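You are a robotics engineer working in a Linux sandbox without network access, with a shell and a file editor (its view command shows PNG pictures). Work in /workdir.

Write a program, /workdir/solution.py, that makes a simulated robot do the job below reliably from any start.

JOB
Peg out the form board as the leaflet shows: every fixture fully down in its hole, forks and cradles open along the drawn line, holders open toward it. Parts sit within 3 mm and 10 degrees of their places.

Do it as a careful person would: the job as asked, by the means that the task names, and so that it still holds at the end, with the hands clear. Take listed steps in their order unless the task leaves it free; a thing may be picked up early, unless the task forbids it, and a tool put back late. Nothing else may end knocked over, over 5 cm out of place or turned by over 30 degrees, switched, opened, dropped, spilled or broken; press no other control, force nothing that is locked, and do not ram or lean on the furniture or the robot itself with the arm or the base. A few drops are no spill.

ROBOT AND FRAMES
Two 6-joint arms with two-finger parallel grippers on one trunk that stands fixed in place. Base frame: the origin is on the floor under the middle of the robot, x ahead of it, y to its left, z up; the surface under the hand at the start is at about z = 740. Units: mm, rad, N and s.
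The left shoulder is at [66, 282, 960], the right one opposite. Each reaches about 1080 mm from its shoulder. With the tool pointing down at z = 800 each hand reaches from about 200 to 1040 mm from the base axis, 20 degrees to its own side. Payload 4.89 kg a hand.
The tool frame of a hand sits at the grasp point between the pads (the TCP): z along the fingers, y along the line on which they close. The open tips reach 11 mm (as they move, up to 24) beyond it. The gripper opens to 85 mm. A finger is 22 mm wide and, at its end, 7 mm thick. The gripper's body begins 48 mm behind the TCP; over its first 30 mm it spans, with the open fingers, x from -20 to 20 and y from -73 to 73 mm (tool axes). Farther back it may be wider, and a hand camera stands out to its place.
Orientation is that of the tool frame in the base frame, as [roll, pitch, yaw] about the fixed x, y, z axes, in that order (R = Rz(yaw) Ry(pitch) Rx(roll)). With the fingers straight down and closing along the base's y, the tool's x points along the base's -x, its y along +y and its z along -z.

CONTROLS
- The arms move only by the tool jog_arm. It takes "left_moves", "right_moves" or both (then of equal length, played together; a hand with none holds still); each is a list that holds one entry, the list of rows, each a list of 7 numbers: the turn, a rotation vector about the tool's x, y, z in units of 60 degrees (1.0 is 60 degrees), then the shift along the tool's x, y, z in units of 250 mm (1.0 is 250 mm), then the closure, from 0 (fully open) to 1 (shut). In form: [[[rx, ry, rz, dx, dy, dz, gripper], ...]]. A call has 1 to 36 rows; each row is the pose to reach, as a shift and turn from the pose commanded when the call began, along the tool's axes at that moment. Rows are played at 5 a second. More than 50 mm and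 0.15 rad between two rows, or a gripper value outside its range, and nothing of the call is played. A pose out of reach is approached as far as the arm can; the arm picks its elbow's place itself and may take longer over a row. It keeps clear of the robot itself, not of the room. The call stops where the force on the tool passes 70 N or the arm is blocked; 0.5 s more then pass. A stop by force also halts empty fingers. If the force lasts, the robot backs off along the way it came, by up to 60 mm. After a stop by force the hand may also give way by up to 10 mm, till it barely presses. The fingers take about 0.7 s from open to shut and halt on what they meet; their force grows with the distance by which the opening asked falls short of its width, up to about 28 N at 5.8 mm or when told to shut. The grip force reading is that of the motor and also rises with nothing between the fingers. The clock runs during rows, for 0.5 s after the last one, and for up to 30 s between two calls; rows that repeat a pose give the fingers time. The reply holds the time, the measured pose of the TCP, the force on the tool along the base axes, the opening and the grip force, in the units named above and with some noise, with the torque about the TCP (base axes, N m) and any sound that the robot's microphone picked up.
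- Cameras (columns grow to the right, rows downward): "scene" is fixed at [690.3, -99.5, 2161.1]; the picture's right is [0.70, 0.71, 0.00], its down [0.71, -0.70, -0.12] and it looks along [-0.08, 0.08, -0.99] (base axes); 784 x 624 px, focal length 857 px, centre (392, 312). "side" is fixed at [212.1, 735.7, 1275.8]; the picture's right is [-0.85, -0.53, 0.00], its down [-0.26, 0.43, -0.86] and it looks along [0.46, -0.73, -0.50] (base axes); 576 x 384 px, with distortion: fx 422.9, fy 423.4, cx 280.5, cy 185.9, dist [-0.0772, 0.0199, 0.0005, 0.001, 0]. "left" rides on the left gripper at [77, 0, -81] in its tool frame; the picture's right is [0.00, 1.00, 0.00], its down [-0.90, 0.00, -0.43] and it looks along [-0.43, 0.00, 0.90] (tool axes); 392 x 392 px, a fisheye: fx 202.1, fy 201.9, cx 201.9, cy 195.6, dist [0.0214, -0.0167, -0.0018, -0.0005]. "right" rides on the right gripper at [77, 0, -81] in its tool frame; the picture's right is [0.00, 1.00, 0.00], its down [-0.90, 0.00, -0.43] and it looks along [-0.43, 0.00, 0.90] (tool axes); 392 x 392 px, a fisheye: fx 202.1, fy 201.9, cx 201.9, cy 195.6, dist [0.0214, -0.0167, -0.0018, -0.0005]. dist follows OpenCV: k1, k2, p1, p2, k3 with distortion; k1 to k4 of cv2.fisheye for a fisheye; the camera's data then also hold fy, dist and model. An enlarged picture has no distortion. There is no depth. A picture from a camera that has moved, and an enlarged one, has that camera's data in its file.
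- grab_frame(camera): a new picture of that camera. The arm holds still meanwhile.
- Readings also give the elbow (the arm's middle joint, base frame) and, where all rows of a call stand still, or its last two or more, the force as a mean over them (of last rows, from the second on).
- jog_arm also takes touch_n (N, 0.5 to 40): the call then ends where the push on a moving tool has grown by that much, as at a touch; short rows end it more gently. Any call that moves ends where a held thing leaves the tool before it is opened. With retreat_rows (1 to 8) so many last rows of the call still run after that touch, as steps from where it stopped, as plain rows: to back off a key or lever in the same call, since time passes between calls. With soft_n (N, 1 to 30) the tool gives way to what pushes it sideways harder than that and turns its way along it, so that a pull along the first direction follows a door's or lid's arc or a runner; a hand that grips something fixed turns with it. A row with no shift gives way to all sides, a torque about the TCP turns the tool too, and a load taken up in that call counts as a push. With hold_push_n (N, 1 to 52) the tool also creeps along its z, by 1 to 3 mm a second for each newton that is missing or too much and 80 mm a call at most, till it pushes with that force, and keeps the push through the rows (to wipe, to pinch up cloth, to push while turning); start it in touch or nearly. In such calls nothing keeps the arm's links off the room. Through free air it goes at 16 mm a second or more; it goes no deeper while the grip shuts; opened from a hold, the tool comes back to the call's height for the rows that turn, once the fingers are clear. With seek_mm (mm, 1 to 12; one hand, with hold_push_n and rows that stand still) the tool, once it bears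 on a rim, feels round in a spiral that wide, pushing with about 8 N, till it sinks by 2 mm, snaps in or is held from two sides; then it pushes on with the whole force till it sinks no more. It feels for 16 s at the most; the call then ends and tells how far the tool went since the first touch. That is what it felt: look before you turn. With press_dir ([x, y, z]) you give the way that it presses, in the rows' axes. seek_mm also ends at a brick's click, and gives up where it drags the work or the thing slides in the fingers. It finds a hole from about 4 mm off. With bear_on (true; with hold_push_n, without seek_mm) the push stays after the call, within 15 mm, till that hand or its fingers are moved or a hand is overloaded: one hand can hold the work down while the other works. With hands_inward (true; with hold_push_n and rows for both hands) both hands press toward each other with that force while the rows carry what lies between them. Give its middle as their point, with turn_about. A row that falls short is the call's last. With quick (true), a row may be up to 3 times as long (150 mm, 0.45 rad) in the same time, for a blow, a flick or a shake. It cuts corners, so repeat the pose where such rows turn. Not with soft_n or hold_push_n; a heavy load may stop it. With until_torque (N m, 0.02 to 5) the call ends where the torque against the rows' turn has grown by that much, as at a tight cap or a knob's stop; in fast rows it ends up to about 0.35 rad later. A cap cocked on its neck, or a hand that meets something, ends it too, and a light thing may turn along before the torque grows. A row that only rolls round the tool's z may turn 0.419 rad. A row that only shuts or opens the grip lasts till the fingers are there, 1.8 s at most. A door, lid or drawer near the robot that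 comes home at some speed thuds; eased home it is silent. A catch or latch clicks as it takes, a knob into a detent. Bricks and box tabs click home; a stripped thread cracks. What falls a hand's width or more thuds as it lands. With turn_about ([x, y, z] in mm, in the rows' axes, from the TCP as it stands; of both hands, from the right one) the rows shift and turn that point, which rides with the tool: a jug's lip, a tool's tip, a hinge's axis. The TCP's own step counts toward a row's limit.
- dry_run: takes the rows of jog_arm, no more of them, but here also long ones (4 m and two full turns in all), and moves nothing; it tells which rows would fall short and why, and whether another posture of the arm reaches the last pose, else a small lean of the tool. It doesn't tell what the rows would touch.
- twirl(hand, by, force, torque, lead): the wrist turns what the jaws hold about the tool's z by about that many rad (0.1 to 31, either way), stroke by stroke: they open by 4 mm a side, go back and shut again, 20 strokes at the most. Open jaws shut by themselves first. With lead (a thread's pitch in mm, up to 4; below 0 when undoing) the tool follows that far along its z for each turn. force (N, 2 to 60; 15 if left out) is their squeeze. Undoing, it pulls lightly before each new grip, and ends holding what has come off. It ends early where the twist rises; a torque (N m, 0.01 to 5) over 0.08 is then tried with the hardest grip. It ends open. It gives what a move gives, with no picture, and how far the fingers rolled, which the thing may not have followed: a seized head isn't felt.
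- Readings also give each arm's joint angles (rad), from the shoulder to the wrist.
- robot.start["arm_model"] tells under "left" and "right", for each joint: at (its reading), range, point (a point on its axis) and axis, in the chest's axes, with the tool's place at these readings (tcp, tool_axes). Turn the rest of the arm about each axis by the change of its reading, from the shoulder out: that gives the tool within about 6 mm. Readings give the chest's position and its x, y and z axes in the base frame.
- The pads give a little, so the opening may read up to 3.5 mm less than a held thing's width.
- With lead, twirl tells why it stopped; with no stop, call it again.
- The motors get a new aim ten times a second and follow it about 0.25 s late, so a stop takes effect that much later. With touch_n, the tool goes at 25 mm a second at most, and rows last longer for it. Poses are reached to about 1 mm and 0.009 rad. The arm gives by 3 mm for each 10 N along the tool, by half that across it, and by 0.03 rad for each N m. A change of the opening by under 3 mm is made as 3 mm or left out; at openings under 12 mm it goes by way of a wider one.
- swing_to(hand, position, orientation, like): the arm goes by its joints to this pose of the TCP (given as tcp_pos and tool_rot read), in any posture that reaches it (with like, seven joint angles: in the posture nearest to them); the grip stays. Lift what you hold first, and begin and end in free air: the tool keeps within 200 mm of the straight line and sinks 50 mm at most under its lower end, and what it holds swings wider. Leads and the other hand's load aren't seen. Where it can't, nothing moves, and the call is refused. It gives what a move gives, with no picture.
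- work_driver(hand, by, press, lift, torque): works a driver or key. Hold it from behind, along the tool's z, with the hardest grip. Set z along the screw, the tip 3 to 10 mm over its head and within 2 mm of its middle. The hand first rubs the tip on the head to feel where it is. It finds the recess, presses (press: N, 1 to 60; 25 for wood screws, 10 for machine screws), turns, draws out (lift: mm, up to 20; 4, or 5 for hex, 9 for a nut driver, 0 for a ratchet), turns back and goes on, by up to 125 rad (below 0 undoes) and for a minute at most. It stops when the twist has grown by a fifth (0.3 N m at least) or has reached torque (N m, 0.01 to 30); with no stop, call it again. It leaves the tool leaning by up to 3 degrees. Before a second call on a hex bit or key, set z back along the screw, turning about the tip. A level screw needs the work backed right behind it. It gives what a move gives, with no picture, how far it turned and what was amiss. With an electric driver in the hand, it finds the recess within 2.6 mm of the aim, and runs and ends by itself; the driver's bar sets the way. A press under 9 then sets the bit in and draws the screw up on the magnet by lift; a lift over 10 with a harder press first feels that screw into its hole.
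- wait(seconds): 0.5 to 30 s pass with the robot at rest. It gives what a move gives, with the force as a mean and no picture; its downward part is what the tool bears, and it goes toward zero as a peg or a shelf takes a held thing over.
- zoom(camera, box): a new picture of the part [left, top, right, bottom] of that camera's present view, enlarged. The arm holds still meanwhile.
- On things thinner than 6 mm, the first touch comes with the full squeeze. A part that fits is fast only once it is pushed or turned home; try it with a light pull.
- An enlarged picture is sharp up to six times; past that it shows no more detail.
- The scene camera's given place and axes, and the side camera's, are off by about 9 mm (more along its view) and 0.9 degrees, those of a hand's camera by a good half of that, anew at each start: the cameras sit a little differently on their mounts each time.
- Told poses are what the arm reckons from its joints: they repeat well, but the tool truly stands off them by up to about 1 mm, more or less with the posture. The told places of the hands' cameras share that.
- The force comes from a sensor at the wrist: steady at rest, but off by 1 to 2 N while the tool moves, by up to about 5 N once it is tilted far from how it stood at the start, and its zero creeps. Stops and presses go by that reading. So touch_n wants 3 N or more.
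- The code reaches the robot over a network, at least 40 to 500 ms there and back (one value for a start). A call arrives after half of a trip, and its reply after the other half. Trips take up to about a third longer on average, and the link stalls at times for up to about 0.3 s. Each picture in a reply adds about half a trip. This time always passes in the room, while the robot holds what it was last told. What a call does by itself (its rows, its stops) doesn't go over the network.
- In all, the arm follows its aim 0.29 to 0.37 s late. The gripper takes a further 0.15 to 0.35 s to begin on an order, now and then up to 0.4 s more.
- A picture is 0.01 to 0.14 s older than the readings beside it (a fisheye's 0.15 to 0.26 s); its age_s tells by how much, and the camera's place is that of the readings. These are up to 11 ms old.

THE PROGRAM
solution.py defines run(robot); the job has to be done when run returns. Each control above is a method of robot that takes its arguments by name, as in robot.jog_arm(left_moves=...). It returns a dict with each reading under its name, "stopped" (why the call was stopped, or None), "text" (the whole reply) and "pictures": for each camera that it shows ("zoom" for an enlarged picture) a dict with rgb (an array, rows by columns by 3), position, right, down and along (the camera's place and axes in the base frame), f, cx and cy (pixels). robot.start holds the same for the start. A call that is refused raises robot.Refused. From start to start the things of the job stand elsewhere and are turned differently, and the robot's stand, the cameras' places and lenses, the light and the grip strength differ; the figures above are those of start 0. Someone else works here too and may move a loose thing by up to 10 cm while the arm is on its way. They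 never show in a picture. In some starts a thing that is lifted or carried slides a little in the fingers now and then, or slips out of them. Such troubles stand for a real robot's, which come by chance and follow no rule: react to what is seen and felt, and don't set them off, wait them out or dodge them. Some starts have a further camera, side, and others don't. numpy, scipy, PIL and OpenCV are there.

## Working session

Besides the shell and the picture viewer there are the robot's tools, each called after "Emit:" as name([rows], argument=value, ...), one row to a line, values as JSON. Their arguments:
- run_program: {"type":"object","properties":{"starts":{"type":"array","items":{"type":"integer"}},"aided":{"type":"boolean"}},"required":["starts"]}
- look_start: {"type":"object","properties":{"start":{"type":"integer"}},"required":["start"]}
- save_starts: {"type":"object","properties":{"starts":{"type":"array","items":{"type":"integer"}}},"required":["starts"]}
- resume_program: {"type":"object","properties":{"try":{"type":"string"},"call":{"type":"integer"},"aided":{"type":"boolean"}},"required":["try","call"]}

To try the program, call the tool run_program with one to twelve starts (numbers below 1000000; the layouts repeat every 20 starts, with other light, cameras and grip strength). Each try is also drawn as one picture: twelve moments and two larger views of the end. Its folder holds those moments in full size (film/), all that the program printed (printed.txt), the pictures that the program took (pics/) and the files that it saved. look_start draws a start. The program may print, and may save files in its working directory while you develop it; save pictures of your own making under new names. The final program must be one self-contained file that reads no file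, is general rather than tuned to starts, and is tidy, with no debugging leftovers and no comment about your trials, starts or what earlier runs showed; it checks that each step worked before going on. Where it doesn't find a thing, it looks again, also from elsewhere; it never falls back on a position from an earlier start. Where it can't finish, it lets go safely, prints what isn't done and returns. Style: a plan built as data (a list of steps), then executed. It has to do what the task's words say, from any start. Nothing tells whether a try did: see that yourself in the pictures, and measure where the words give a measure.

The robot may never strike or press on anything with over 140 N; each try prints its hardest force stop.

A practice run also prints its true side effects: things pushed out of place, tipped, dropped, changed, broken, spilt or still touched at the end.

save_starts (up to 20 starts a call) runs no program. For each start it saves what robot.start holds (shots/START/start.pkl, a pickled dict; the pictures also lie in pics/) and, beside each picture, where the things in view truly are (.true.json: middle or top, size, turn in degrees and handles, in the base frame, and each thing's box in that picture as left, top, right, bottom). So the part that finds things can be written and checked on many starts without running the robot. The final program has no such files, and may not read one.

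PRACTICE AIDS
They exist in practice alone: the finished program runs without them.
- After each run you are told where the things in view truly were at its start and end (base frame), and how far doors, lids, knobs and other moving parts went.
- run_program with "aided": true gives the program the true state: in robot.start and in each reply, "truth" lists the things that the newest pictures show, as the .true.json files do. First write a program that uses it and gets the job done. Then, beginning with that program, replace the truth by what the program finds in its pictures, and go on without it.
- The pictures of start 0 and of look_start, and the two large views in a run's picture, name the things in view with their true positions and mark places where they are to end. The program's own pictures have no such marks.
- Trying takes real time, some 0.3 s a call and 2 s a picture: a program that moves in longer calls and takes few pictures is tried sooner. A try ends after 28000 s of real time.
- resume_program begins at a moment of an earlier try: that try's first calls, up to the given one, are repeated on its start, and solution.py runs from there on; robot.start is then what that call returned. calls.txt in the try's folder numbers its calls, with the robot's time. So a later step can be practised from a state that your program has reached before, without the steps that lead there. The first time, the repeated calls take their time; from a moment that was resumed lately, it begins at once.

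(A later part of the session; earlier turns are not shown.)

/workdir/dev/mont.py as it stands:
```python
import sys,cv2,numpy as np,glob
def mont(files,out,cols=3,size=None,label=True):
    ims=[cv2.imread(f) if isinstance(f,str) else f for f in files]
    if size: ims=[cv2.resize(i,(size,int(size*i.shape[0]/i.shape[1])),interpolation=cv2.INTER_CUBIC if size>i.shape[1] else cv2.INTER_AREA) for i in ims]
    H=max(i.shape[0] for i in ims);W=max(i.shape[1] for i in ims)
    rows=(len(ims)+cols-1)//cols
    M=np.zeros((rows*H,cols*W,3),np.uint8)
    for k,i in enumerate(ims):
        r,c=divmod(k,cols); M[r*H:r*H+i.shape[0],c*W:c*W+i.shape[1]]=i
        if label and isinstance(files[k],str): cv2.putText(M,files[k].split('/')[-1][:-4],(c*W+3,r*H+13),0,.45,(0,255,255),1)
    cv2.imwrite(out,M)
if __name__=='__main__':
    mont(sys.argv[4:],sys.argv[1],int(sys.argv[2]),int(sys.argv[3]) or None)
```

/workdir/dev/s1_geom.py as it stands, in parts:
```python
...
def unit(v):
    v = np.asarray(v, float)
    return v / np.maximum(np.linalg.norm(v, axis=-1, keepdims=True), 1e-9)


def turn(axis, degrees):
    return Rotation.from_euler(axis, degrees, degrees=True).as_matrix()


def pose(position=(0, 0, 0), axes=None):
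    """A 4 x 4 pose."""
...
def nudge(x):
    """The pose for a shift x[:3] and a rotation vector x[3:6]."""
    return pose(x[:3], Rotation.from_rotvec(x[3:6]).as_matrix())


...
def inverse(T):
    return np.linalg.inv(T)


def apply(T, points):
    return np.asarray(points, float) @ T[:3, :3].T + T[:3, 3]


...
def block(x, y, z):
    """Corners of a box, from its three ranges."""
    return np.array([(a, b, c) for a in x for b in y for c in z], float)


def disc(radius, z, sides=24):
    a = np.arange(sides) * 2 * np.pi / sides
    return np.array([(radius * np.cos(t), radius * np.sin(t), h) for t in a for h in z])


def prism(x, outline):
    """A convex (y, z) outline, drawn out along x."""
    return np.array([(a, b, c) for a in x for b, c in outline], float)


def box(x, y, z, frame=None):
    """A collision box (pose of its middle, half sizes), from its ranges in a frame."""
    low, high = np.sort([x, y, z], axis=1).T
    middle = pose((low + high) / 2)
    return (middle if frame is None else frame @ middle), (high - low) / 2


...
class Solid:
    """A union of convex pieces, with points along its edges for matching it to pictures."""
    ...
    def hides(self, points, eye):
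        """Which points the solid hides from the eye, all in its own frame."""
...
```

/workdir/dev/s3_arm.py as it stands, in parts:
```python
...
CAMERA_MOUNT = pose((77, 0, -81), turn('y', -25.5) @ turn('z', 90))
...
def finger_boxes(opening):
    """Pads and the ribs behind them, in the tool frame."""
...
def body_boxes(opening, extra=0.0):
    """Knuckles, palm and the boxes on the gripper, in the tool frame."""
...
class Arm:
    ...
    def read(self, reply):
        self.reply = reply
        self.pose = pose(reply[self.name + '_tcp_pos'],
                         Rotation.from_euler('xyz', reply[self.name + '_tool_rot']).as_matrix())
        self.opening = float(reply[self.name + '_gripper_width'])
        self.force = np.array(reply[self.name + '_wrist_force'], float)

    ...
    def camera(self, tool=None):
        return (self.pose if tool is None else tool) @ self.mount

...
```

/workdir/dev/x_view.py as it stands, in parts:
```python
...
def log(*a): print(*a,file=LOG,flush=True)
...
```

View /tmp/a.png

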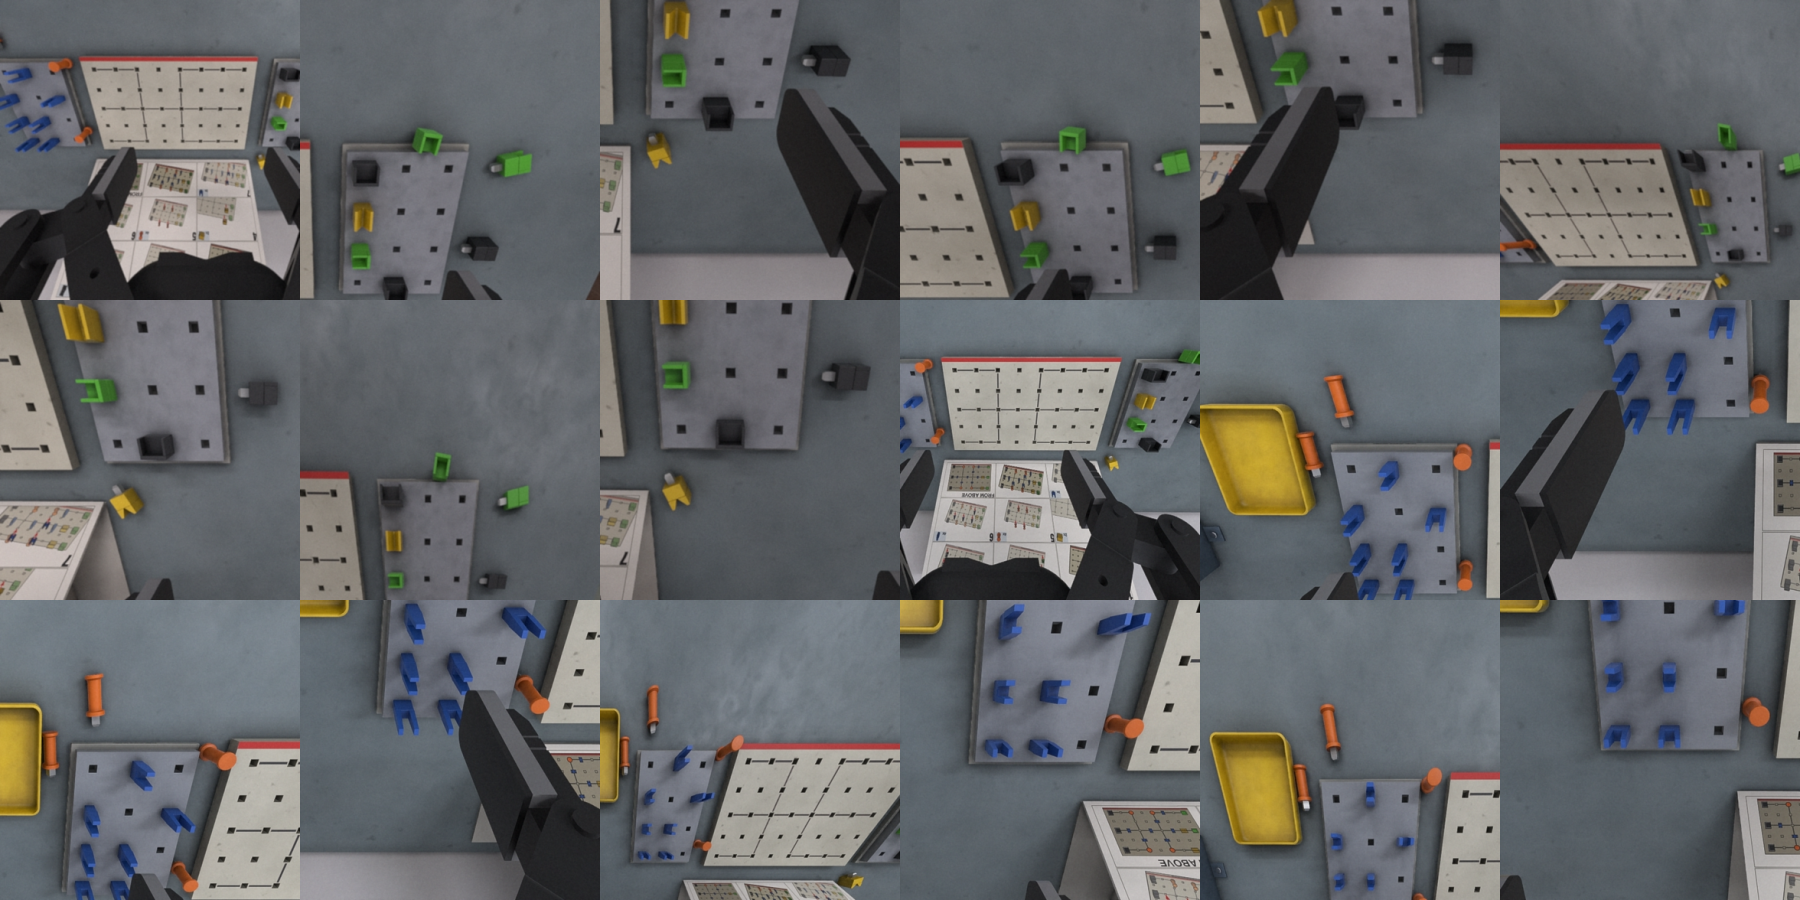

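```bash
cd /workdir/dev; cat > s2_view.py <<'E'
# ------------------------------------------------------------------ pictures

def picture_axes(picture):
    u, _, v = np.linalg.svd(np.array([picture['right'], picture['down'], picture['along']], float).T)
    return u @ v


def ramp(value, low, high):
    return np.clip((value - low) / (high - low), 0, 1)


def sample(image, at):
    """Values of an image at (..., 2) pixel places."""
    return cv2.remap(image, np.ascontiguousarray(at, np.float32), None, cv2.INTER_LINEAR,
                     borderMode=cv2.BORDER_REPLICATE)


class View:
    """A picture without distortion and the place of its camera."""

    def __init__(self, picture, camera, tool=None, opening=None):
        self.rgb = np.asarray(picture['rgb'], np.uint8)
        self.f = float(picture['f'])
        self.centre = np.array([picture['cx'], picture['cy']], float) - 0.5
        self.size = np.array(self.rgb.shape[1::-1])
        self.camera, self.tool = camera, tool
        self.cache = {}
        self.free = np.ones(self.rgb.shape[:2], np.uint8)
        if tool is not None:
            for frame, half in finger_boxes(opening) + body_boxes(opening)[:2] + [box((-30, 30), (-40, 40), (-95, -70))]:
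                self.paint(self.free, apply(tool @ frame, block(*[(-h - 1.5, h + 1.5) for h in half])), 0)

    @property
    def eye(self):
        return self.camera[:3, 3]

    def project(self, points):
        local = (points - self.eye) @ self.camera[:3, :3]
        return local[..., :2] / np.maximum(local[..., 2:], 1.0) * self.f + self.centre

    def on_level(self, pixel, z):
        """Where the ray of a pixel meets the level z."""
        ray = self.camera[:3, :3] @ np.append((np.asarray(pixel) - self.centre) / self.f, 1)
        return self.eye + ray * (z - self.eye[2]) / min(ray[2], -1e-3)

    def scale(self, point):
        """Pixels to the millimetre at a point."""
        return self.f / max((point - self.eye) @ self.camera[:3, 2], 1.0)

    def shows(self, pixels, border=2):
        """Which pixel places lie in the picture and clear of the hand."""
        inside = np.all((pixels >= border) & (pixels <= self.size - 1 - border), axis=-1)
        at = np.clip(np.round(pixels), 0, self.size - 1).astype(int)
        return inside & (self.free[at[..., 1], at[..., 0]] > 0)

    def paint(self, image, points, value=1):
        """Fill the outline of a convex thing."""
        outline = cv2.convexHull(np.clip(np.round(self.project(points) * 8), -2e5, 2e5).astype(np.int32))
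        cv2.fillConvexPoly(image, outline, value, shift=3)

    def outline(self, solid, T, pieces=slice(None)):
        image = np.zeros(self.free.shape, np.uint8)
        for piece in solid.pieces[pieces]:
            self.paint(image, apply(T, piece))
        return image

    def flat(self, image, T, x, y):
        """The image on a grid in the plane of T, and where that is seen."""
        at = self.project(apply(T, np.stack([*np.meshgrid(x, y, indexing='ij'), np.zeros((len(x), len(y)))], -1)))
        return sample(image, at), self.shows(at)

    def _cached(self, key, make):
        if key not in self.cache:
            self.cache[key] = make()
        return self.cache[key]

    def shades(self, blur):
        """The blurred logarithm of the colours, in which edges are sought."""
        blur = 0.7 * 1.5 ** round(np.log(max(blur, 0.7) / 0.7) / np.log(1.5))
        return self._cached(('shades', blur), lambda: np.log(
            cv2.GaussianBlur(self.rgb.astype(np.float32), (0, 0), blur) + 25)), blur

    def grain(self, blur):
        """How steep the shades are on plain surfaces."""
        shades, blur = self.shades(blur)
        return self._cached(('grain', blur), lambda: float(np.median(
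            np.linalg.norm(np.diff(shades[::3], axis=1), axis=2))))

    def tint(self, colour):
        """How surely each pixel has the colour, from 0 to 1."""
        return self._cached(colour, lambda: self._tint(colour).astype(np.float32))

    def _tint(self, colour):
        rgb = cv2.GaussianBlur(self.rgb.astype(np.float32), (0, 0), 0.8)
        hue, saturation, value = cv2.split(cv2.cvtColor(rgb, cv2.COLOR_RGB2HSV))
        if colour in HUES:
            middle, width = HUES[colour]
            off = np.abs((hue - middle + 180) % 360 - 180)
            return ramp(off, width + 3, width - 3) * ramp(saturation, 0.40, 0.54) * ramp(value, 15, 30)
        return ramp(rgb.mean(2) / np.median(rgb.mean(2)), 0.85, 0.7) * ramp(saturation, 0.5, 0.35)


def find_holes(view, plate, places, reach):
    """The indices and pixel places of those holes of a plate that are plainly seen."""
    step, side = 0.25, round(HOLE / 2 / 0.25)
    axis = np.arange(-reach - 8, reach + 8 + step / 2, step)
    shades = view.shades(0.7)[0].mean(2)
    found = []
    for k in np.flatnonzero(view.shows(view.project(apply(plate, places)), border=6)):
        patch, seen = view.flat(shades, plate @ pose(places[k]), axis, axis)
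        contrast = cv2.blur(patch, (2 * side + 17,) * 2) - cv2.blur(patch, (2 * side - 1,) * 2)
        a, b = np.add(np.unravel_index(np.argmax(contrast[32:-32, 32:-32]), (len(axis) - 64,) * 2), 32)
        if contrast[a, b] < 0.12 or not seen[a - 26:a + 27, b - 26:b + 27].all():
            continue
        rims = []
        for image, across, along in ((patch, a, b), (patch.T, b, a)):
            # The drawn line meets the middle of a hole's side, so the rim is taken on both sides of it.
            for lane in (slice(along - 14, along - 8), slice(along + 9, along + 15)):
                slope = np.gradient(image[:, lane].mean(1))
                for sign in (-1, 1):
                    at = across + sign * side + np.arange(-7, 8)
                    weight = np.maximum(sign * slope[at], 0) ** 3 + 1e-12
                    rims.append(axis[at] @ weight / weight.sum())
        rims = np.reshape(rims, (2, 2, 2))
        if np.abs(np.diff(rims, axis=2) - HOLE).max() < 1.0 and np.abs(np.diff(rims, axis=1)).max() < 0.7:
            found.append((k, view.project(apply(plate, places[k] + np.append(rims.mean((1, 2)), 0)))))
    return np.array([k for k, _ in found], int), np.reshape([at for _, at in found], (-1, 2))


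class EdgeFit:
    """Matches the edges of a solid to those in several pictures."""

    def __init__(self, solid, views, others=(), colour=None, held=False):
        self.solid, self.views, self.others, self.colour, self.held = solid, views, others, colour, held

    def visible(self, view, T):
        """Indices of the edge points that the view can see, and which of them are on the outline."""
        solid = self.solid
        eye = apply(inverse(T), view.eye)
        sight = eye - solid.point
        one, two = np.sum(sight * solid.one, 1) > 0, np.sum(sight * solid.two, 1) > 0
        at = view.project(apply(T, solid.point))
        seen = np.all((at > 3) & (at < view.size - 4), axis=1) if self.held else view.shows(at, border=3)
        index = np.flatnonzero(np.where(solid.smooth, one != two, one | two) & seen)
        lifted = solid.point[index] + 0.2 * solid.outward[index]
        shown = ~solid.hides(lifted, eye)
        for other, place in self.others:
            shown &= ~other.hides(apply(inverse(place) @ T, lifted), apply(inverse(place), view.eye))
        index, lifted = index[shown], lifted[shown]
        beyond = lifted + unit(lifted - eye) * 150
        return index, (one != two)[index] & ~solid.hides(beyond, lifted.mean(0) * 0 + eye)

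    def strengths(self, view, T, index, rim, reach):
        """For edge points: the normals in the picture, offsets along them and the edge strength at each."""
        solid = self.solid
        points = apply(T, solid.point[index])
        at = view.project(points)
        tangent = unit(view.project(points + solid.along[index] @ T[:3, :3].T) - at)
        normal = tangent[:, ::-1] * (1, -1)
        outward = view.project(points + solid.outward[index] @ T[:3, :3].T) - at
        normal *= np.where(np.sum(normal * outward, 1) < 0, -1, 1)[:, None]
        scale = view.scale(apply(T, solid.middle))
        shades, blur = view.shades(max(0.2, reach / 5) * scale)
        stride = max(blur, 1.0) * 0.7
        count = int(np.ceil(max(reach * scale, 1.5) / stride)) + 1
        offsets = np.arange(-count, count + 1) * stride
        lines = at[:, None] + offsets[None, :, None] * normal[:, None]
        aside = tangent[:, None] * max(1.0, 0.45 * scale)
        profile = (sample(shades, lines - aside) + sample(shades, lines) + sample(shades, lines + aside)) / 3
        slope = np.sum((profile[:, 2:] - profile[:, :-2]) ** 2, axis=2) / (2 * stride) ** 2
        faint = max(2.5 * view.grain(blur), 0.045 / np.hypot(blur, 1.0))
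        strength = slope / (slope + faint ** 2)
        sharp = strength * np.sqrt(slope / (slope.max(1, keepdims=True) + 1e-12))
        if self.colour in HUES:
            tint = sample(view.tint(self.colour), lines)
            drop = np.maximum(tint[:, :-2] - tint[:, 2:], 0)
            sharp = np.where((rim & (solid.owner[index] > 0))[:, None], 0.25 * sharp + np.minimum(drop * 2, 0.75), sharp)
        return points, normal, offsets[1:-1], strength, sharp, scale

    def terms(self, view, T, index, rim, reach):
        """Rows of the least-squares problem: points, gradients, misses in mm and weights."""
        points, normal, offsets, _, sharp, scale = self.strengths(view, T, index, rim, reach)
        spread = max(reach * scale, 1.5)
        liked = sharp * np.exp(-0.5 * (offsets / (0.8 * spread)) ** 2)
        best = liked.argmax(1)
        near = np.abs(np.arange(len(offsets)) - best[:, None]) <= 1
        weight = near * sharp ** 3 + 1e-12 * near
        miss = (weight @ offsets) / weight.sum(1) / scale
        local = (points - view.eye) @ view.camera[:3, :3]
        gradient = np.column_stack([normal, -np.sum(normal * local[:, :2], 1) / local[:, 2]]) @ view.camera[:3, :3].T
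        return points, gradient, miss, liked.max(1) * np.where(self.solid.seam[index], 0.15, 1.0)

    def refine(self, T, reaches, prior=None):
        """The pose near T that fits best. The prior holds spreads of shift and turn along T's axes."""
        start = T
        spread = np.array([50, 50, 50, 1, 1, 1.0]) if prior is None else np.asarray(prior, float)
        for reach in reaches:
            seen = [(view, *self.visible(view, T)) for view in self.views]
            seen = [row for row in seen if len(row[1]) > 5]
            if not seen:
                break
            for _ in range(2):
                points, gradient, miss, weight = (np.concatenate(column) for column in zip(
                    *[self.terms(view, T, index, rim, reach) for view, index, rim in seen]))
                gradient = gradient @ T[:3, :3]
                J = np.hstack([gradient, np.cross(apply(inverse(T), points) - self.solid.middle, gradient)])
                gone = pose(-self.solid.middle) @ inverse(start) @ T @ pose(self.solid.middle)
                gone = np.append(gone[:3, 3], Rotation.from_matrix(gone[:3, :3]).as_rotvec())
                step = np.zeros(6)
                damping = np.diag([0.3, 0.3, 0.3, 60, 60, 60])
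                for _ in range(4):
                    w = weight / (1 + ((miss - J @ step) / (0.15 + 0.3 * reach)) ** 2)
                    step = np.linalg.solve((J.T * w) @ J + damping + np.diag(spread ** -2),
                                           (J.T * w) @ miss - gone / spread ** 2)
                T = T @ pose(self.solid.middle) @ nudge(step) @ pose(-self.solid.middle)
        return T

    def support(self, T):
        """The evidence for a pose summed over its edges, and the share of its outline that is seen."""
        total, rims = 0.0, [np.zeros(1)]
        for view in self.views:
            index, rim = self.visible(view, T)
            if len(index) > 5:
                _, _, offsets, strength, sharp, scale = self.strengths(view, T, index, rim, 0.9)
                hit = np.sqrt(strength * sharp)[:, np.abs(offsets) <= max(0.45 * scale, 0.8)].max(1)
                total += np.sum((hit - 0.45) * np.where(self.solid.seam[index], np.where(hit > 0.45, 0.6, 0.15), 1.0))
                rims.append(hit[rim])
        return total, float(np.mean(np.concatenate(rims)))
E
sed -i 's/lifted.mean(0) \* 0 + eye/eye/' s2_view.py
cat > s1b_things.py <<'E'
# ------------------------------------------------------------------ the things

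PITCH, HOLE = 45.0, 9.0
PEG_LENGTH = 12.0
HUES = {'green': (105, 30), 'yellow': (46, 12), 'orange': (19, 11), 'blue': (222, 18), 'red': (355, 10)}


def peg():
    return np.vstack([block((-4, 4), (-4, 4), (0, -9.5)), block((-2.6, 2.6), (-2.6, 2.6), (-PEG_LENGTH,))])


def holder(half_width):
    """A block with three walls on top; it is open toward +x."""
    w = half_width
    return [block((-11, 11), (-w, w), (0, 16)), block((-11, -8), (-w, w), (16, 30)),
            block((-8, 11), (-w, 3 - w), (16, 30)), block((-8, 11), (w - 3, w), (16, 30))]


def cradle():
    """A block with a V groove along x."""
    return [block((-13, 13), (-10, 10), (0, 16))] + [
        prism((-13, 13), [(s * 1, 16), (s * 10, 16), (s * 10.5, 27), (s * 7.5, 27)]) for s in (-1, 1)]


def post():
    return [disc(10, (0, 4)), disc(7, (4, 38)), disc(9, (38, 41))]


def fork():
    """Two prongs; the slot between them runs along x."""
    return [block((-6, 6), (-10, 10), (0, 16))] + [
        prism((-6, 6), [(s * 4, 16), (s * 10, 16), (s * 10, 44), (s * 7, 44)]) for s in (-1, 1)]
E
cat > devlib.py <<'E'
import pickle,sys,glob,time,os
D=os.path.dirname(os.path.abspath(__file__))
for f in ['s0_head','s1_geom','s1b_things','s2_view','s2b_world','s3_arm','s4_plan','s5_job']:
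    if os.path.exists(f'{D}/{f}.py'): exec(compile(open(f'{D}/{f}.py').read(),f,'exec'))
from mont import mont
def overlay(view,solid,T,img=None,up=2,col=(255,0,255),fit=None):
    if img is None: img=cv2.resize(view.rgb[:,:,::-1],None,fx=up,fy=up,interpolation=cv2.INTER_CUBIC)
    idx,rim=(fit or EdgeFit(solid,[view])).visible(view,T)
    for p,r,s in zip(view.project(apply(T,solid.point[idx])),rim,solid.seam[idx]):
        cv2.circle(img,tuple(np.round((p+.5)*up-.5).astype(int)),1 if up>1.5 else 0,(255,255,0) if s else col if r else (255,255,255),-1)
    return img
def crop(img,view,X,half,up=2,out=300):
    c=(view.project(np.asarray(X,float))+.5)*up;h=half*view.scale(np.asarray(X,float))*up
    k=out/(2*h);return cv2.warpAffine(img,np.array([[k,0,-k*(c[0]-h)],[0,k,-k*(c[1]-h)]]),(out,out),flags=cv2.INTER_LINEAR)
E
cat > t_dims.py <<'E'
from devlib import *
P=pickle.load(open('../runs/005_start0/pics.pkl','rb'))
FIX={'left':nudge([-3.39,0,.31,*np.radians([-.09,.11,-.29])]),'right':nudge([3.67,-1.98,-.16,*np.radians([-.4,-.25,.2])])}
def V(d):
    tool=pose(d['tool'][0],picture_axes(d)@CAMERA_MOUNT[:3,:3].T);return View(d,tool@CAMERA_MOUNT@FIX[d['hand']],tool,d['w'])
def ly(az,roll): return turn('z',az)@turn('y',90)@turn('z',roll)
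C=[((553,-233,766),post,'orange',turn('z',155)),((498,-367,750),post,'orange',ly(183,20)),((571,-315,777),fork,'blue',turn('z',-90)),((683,-365,777),fork,'blue',turn('z',-90)),
((537,292,761),lambda:holder(10),'green',turn('z',-8)),((569,401,750),lambda:holder(10),'green',ly(103,90)),((686,386,754),lambda:holder(14),'dark',ly(89,-90)),((809,214,753),cradle,'yellow',ly(23,0)),((627,225,768),cradle,'yellow',np.eye(3)),((571,225,770),lambda:holder(14),'dark',turn('z',180))]
ims=[]
for c,mk,col,R in C:
    vs=[V(d) for d in P if d['tag']=='geo%s'%(c,)]
    S=Solid([peg()]+mk(),1.0);T=pose(np.array(c)-R@S.middle,R)
    others=[(Solid([block((400,900),(-500,500),(700,760.8))],300),np.eye(4))] if c[2]>767 else []
    f=EdgeFit(S,vs,others,col);t=time.time();T=f.refine(T,[3,2,1.2,.7]);print(c,apply(T,S.middle).round(1),np.round(f.support(T),2),'%.2f'%(time.time()-t))
    for v in (vs[1],vs[2]): ims.append(crop(overlay(v,S,T,fit=f),v,c,30,out=380))
mont(ims,'/tmp/a.png',5)
E
python3 t_dims.py
```

```text
(553, -233, 766) [ 553.4 -233.6  767. ] [359.91   0.89] 0.30
(498, -367, 750) [ 498.  -368.6  750.1] [569.69   0.93] 0.27
(571, -315, 777) [ 571.2 -315.7  778.4] [243.76   0.7 ] 0.22
(683, -365, 777) [ 683.  -366.3  779.8] [239.67   0.61] 0.21
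(537, 292, 761) [537.5 292.1 760.9] [443.07   0.83] 0.30
(569, 401, 750) [569.1 400.4 749.5] [498.47   0.88] 0.26
(686, 386, 754) [686.1 386.  754. ] [510.36   0.89] 0.20
(809, 214, 753) [809.  213.7 753.2] [682.71   0.92] 0.24
(627, 225, 768) [627.3 224.7 768.6] [551.45   0.91] 0.24
(571, 225, 770) [571.  224.7 769.8] [536.33   0.92] 0.24
```

View /tmp/a.png

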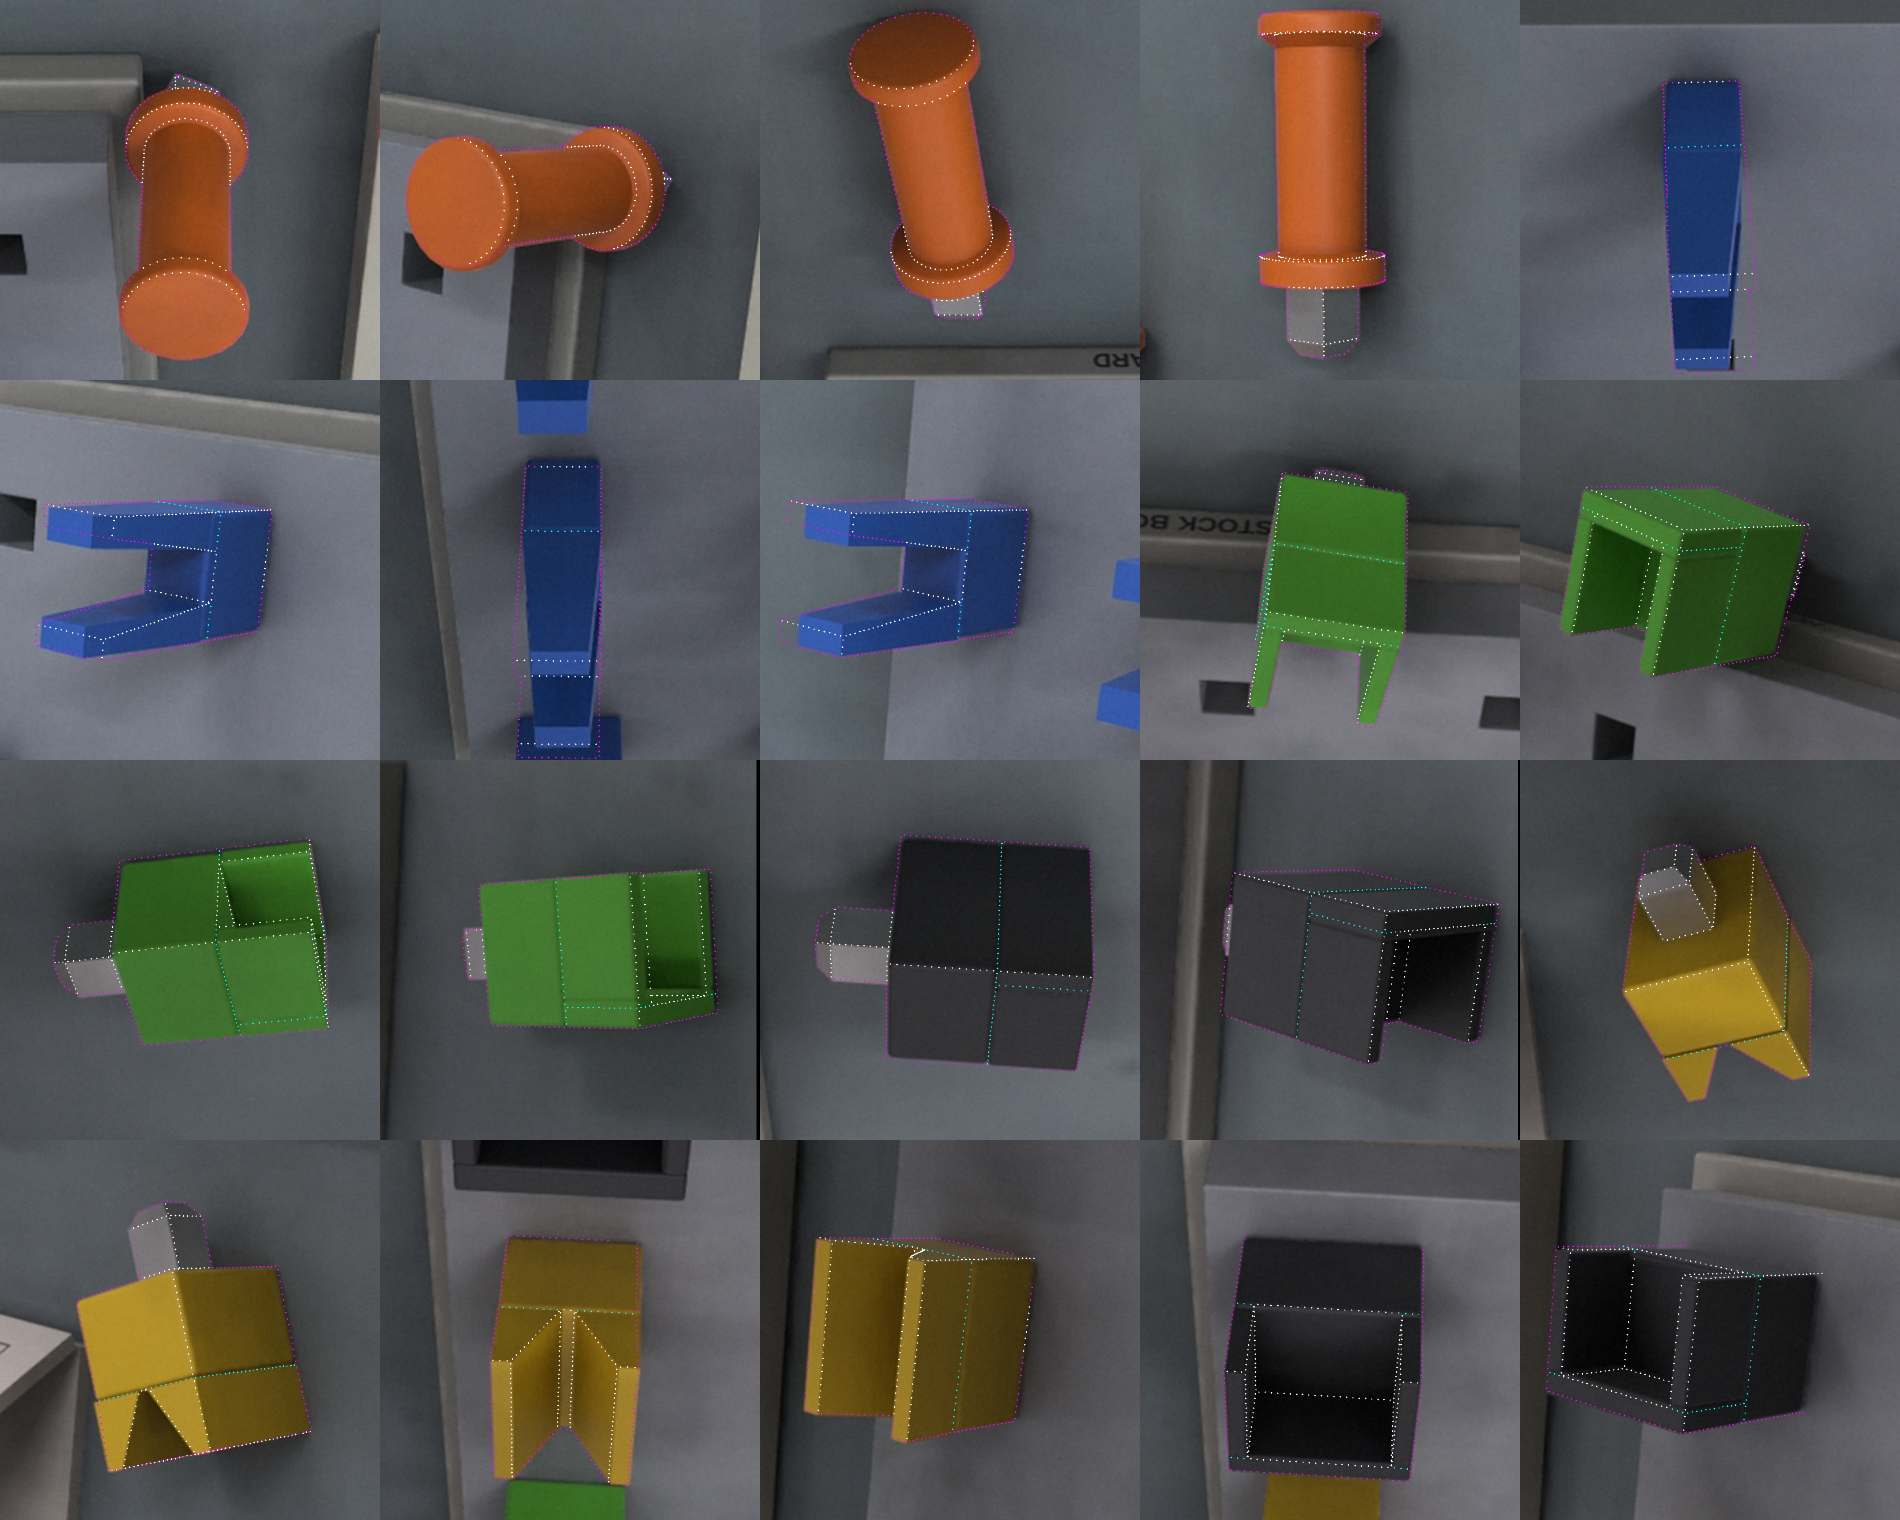

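```bash
cd /workdir; ls; ls dev; wc -l dev/*.py; cat dev/s0_head.py dev/s1_geom.py dev/s1b_things.py
```

```text
dev
pics
runs
shots
solution.py
start0
base0.py
devlib.py
fix005.pkl
mont.py
s0_head.py
s1_geom.py
s1b_things.py
s2_view.py
s3_arm.py
t_cal.py
t_dims.py
x_base.py
x_view.py
   33 dev/base0.py
   14 dev/devlib.py
   13 dev/mont.py
    9 dev/s0_head.py
  190 dev/s1_geom.py
   32 dev/s1b_things.py
  228 dev/s2_view.py
  177 dev/s3_arm.py
   56 dev/t_cal.py
   16 dev/t_dims.py
   42 dev/x_base.py
   37 dev/x_view.py
  847 total
import functools
import itertools

import cv2
import numpy as np
from scipy.optimize import least_squares
from scipy.spatial import ConvexHull
from scipy.spatial.transform import Rotation

# ------------------------------------------------------------------ geometry

UP = np.array([0.0, 0.0, 1.0])


def unit(v):
    v = np.asarray(v, float)
    return v / np.maximum(np.linalg.norm(v, axis=-1, keepdims=True), 1e-9)


def turn(axis, degrees):
    return Rotation.from_euler(axis, degrees, degrees=True).as_matrix()


def pose(position=(0, 0, 0), axes=None):
    """A 4 x 4 pose."""
    T = np.eye(4)
    T[:3, 3] = position
    if axes is not None:
        T[:3, :3] = axes
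    return T


def nudge(x):
    """The pose for a shift x[:3] and a rotation vector x[3:6]."""
    return pose(x[:3], Rotation.from_rotvec(x[3:6]).as_matrix())


def shifted(T, by):
    """T (or a stack of poses), moved by a vector of the base frame."""
    T = np.array(T)
    T[..., :3, 3] += by
    return T


def inverse(T):
    return np.linalg.inv(T)


def apply(T, points):
    return np.asarray(points, float) @ T[:3, :3].T + T[:3, 3]


def angle_between(A, B):
    """Degrees between the orientations of two poses."""
    return np.degrees(np.arccos(np.clip((np.sum(A[:3, :3] * B[:3, :3]) - 1) / 2, -1, 1)))


def lean(T):
    """Degrees by which the z axis of T stands off the upright."""
    return np.degrees(np.arccos(np.clip(T[..., 2, 2], -1, 1)))


def distance(A, B):
    return float(np.linalg.norm(A[:3, 3] - B[:3, 3]))


def block(x, y, z):
    """Corners of a box, from its three ranges."""
    return np.array([(a, b, c) for a in x for b in y for c in z], float)


def disc(radius, z, sides=24):
    a = np.arange(sides) * 2 * np.pi / sides
    return np.array([(radius * np.cos(t), radius * np.sin(t), h) for t in a for h in z])


def prism(x, outline):
    """A convex (y, z) outline, drawn out along x."""
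    return np.array([(a, b, c) for a in x for b, c in outline], float)


def box(x, y, z, frame=None):
    """A collision box (pose of its middle, half sizes), from its ranges in a frame."""
    low, high = np.sort([x, y, z], axis=1).T
    middle = pose((low + high) / 2)
    return (middle if frame is None else frame @ middle), (high - low) / 2


def moved(T, boxes):
    return [(T @ middle, half) for middle, half in boxes]


def box_gaps(A, a, B, b):
    """Gaps between pairs of boxes by the separating axis test; below zero they overlap."""
    R = np.einsum('nki,nkj->nij', A[:, :3, :3], B[:, :3, :3])
    t = np.einsum('nki,nk->ni', A[:, :3, :3], B[:, :3, 3] - A[:, :3, 3])
    Q = np.abs(R)
    gap = np.maximum((np.abs(t) - a - np.einsum('nij,nj->ni', Q, b)).max(1),
                     (np.abs(np.einsum('ni,nij->nj', t, R)) - b - np.einsum('nij,ni->nj', Q, a)).max(1))
    p, q = [1, 2, 0], [2, 0, 1]
    cross = (np.abs(t[:, q, None] * R[:, p] - t[:, p, None] * R[:, q])
             - a[:, p, None] * Q[:, q] - a[:, q, None] * Q[:, p]
             - b[:, None, p] * Q[:, :, q] - b[:, None, q] * Q[:, :, p])
    length = np.sqrt(np.maximum(1 - R * R, 1e-9))
    return np.maximum(gap, np.where(length > 0.02, cross / length, -1e9).max((1, 2)))


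class Obstacles:
    """A set of boxes that tells how far other boxes and balls keep from it."""

    FAR = 30.0

    def __init__(self, boxes):
        self.frames = np.array([frame for frame, _ in boxes])
        self.halves = np.array([half for _, half in boxes])

    def point_gaps(self, points):
        """Distance of each point (rows) from each box (columns)."""
        axes = self.frames[:, :3, :3]
        local = (points @ axes.transpose(1, 0, 2).reshape(3, -1)).reshape(len(points), -1, 3)
        over = np.abs(local - np.einsum('mk,mki->mi', self.frames[:, :3, 3], axes)) - self.halves
        return np.linalg.norm(np.maximum(over, 0), axis=2)

    def ball_room(self, centres, radii):
        """Least gap for each row of balls."""
        gaps = self.point_gaps(centres.reshape(-1, 3)).min(1).reshape(centres.shape[:2])
        return np.minimum((gaps - radii).min(1), self.FAR)

    def box_room(self, frames, halves):
        """Least gap for each row of boxes."""
        count, each = frames.shape[:2]
        frames = frames.reshape(-1, 4, 4)
        halves = np.broadcast_to(halves, (count, each, 3)).reshape(-1, 3)
        rough = self.point_gaps(frames[:, :3, 3]) - np.linalg.norm(halves, axis=1)[:, None]
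        i, j = np.nonzero(rough < self.FAR)
        room = np.full(count, self.FAR)
        if len(i):
            gaps = box_gaps(frames[i], halves[i], self.frames[j], self.halves[j])
            np.minimum.at(room, i // each, np.maximum(gaps, rough[i, j]))
        return room


class Solid:
    """A union of convex pieces, with points along its edges for matching it to pictures."""

    def __init__(self, pieces, step=1.5):
        self.pieces = [np.asarray(piece, float) for piece in pieces]
        self.corners = np.vstack(self.pieces)
        self.middle = (self.corners.min(0) + self.corners.max(0)) / 2
        self.radius = np.linalg.norm(self.corners - self.middle, axis=1).max()
        faces = [self._faces(piece) for piece in self.pieces]
        self.planes = np.vstack(faces)
        self.first_plane = np.cumsum([0] + [len(f) for f in faces[:-1]])
        rows = [row for k, piece in enumerate(self.pieces) for row in self._edges(piece, faces[k], step, k)]
        point, along, one, two, owner = (np.array(column) for column in zip(*rows))
        out_one, out_two = np.cross(along, two), np.cross(along, one)
        out_one *= np.sign(np.sum(out_one * one, 1))[:, None]
        out_two *= np.sign(np.sum(out_two * two, 1))[:, None]
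        # A face that lies against another piece makes the edge a seam or an inner corner.
        covered_one = self.contains(point + 0.05 * one - 0.1 * out_two)
        covered_two = self.contains(point + 0.05 * two - 0.1 * out_one)
        inner = self.contains(point + 0.1 * (one + two))
        keep = ~(covered_one & covered_two)
        self.point, self.along, self.owner = point[keep], along[keep], owner[keep]
        self.one = np.where(covered_one[:, None], two, one)[keep]
        self.two = np.where(covered_two[:, None], one, two)[keep]
        self.seam = ((covered_one | covered_two) & ~inner)[keep]
        self.smooth = (np.sum(one * two, 1) > 0.955)[keep] & (np.bincount(owner)[owner] > 0)[keep]
        self.outward = unit(self.one + self.two)

    @staticmethod
    def _faces(piece):
        planes = ConvexHull(piece).equations
        _, first = np.unique(np.round(planes, 4) + 0.0, axis=0, return_index=True)
        return planes[first]

    @staticmethod
    def _edges(piece, faces, step, owner):
        on = np.abs(piece @ faces[:, :3].T + faces[:, 3]) < 1e-4
        for i, j in itertools.combinations(range(len(faces)), 2):
            ends = piece[on[:, i] & on[:, j]]
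            if len(ends) == 2:
                count = max(1, round(np.linalg.norm(ends[1] - ends[0]) / step))
                for s in (np.arange(count) + 0.5) / count:
                    yield ends[0] + s * (ends[1] - ends[0]), unit(ends[1] - ends[0]), faces[i, :3], faces[j, :3], owner

    def contains(self, points):
        height = points @ self.planes[:, :3].T + self.planes[:, 3]
        return (np.maximum.reduceat(height, self.first_plane, axis=1) < 0).any(1)

    def hides(self, points, eye):
        """Which points the solid hides from the eye, all in its own frame."""
        at_point = points @ self.planes[:, :3].T + self.planes[:, 3]
        at_eye = self.planes[:, :3] @ eye + self.planes[:, 3]
        share = at_point / np.where(np.abs(at_point - at_eye) < 1e-9, 1e-9, at_point - at_eye)
        enter = np.where(at_point > 0, np.where(at_eye > 0, 2.0, share), 0.0)
        leave = np.where((at_point <= 0) & (at_eye > 0), share, 1.0)
        return (np.maximum.reduceat(enter, self.first_plane, axis=1)
                < np.minimum.reduceat(leave, self.first_plane, axis=1)).any(1)
# ------------------------------------------------------------------ the things

PITCH, HOLE = 45.0, 9.0
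PEG_LENGTH = 12.0
HUES = {'green': (105, 30), 'yellow': (46, 12), 'orange': (19, 11), 'blue': (222, 18), 'red': (355, 10)}


def peg():
    return np.vstack([block((-4, 4), (-4, 4), (0, -9.5)), block((-2.6, 2.6), (-2.6, 2.6), (-PEG_LENGTH,))])


def holder(half_width):
    """A block with three walls on top; it is open toward +x."""
    w = half_width
    return [block((-11, 11), (-w, w), (0, 16)), block((-11, -8), (-w, w), (16, 30)),
            block((-8, 11), (-w, 3 - w), (16, 30)), block((-8, 11), (w - 3, w), (16, 30))]


def cradle():
    """A block with a V groove along x."""
    return [block((-13, 13), (-10, 10), (0, 16))] + [
        prism((-13, 13), [(s * 1, 16), (s * 10, 16), (s * 10.5, 27), (s * 7.5, 27)]) for s in (-1, 1)]


def post():
    return [disc(10, (0, 4)), disc(7, (4, 38)), disc(9, (38, 41))]


def fork():
    """Two prongs; the slot between them runs along x."""
    return [block((-6, 6), (-10, 10), (0, 16))] + [
        prism((-6, 6), [(s * 4, 16), (s * 10, 16), (s * 10, 44), (s * 7, 44)]) for s in (-1, 1)]
```

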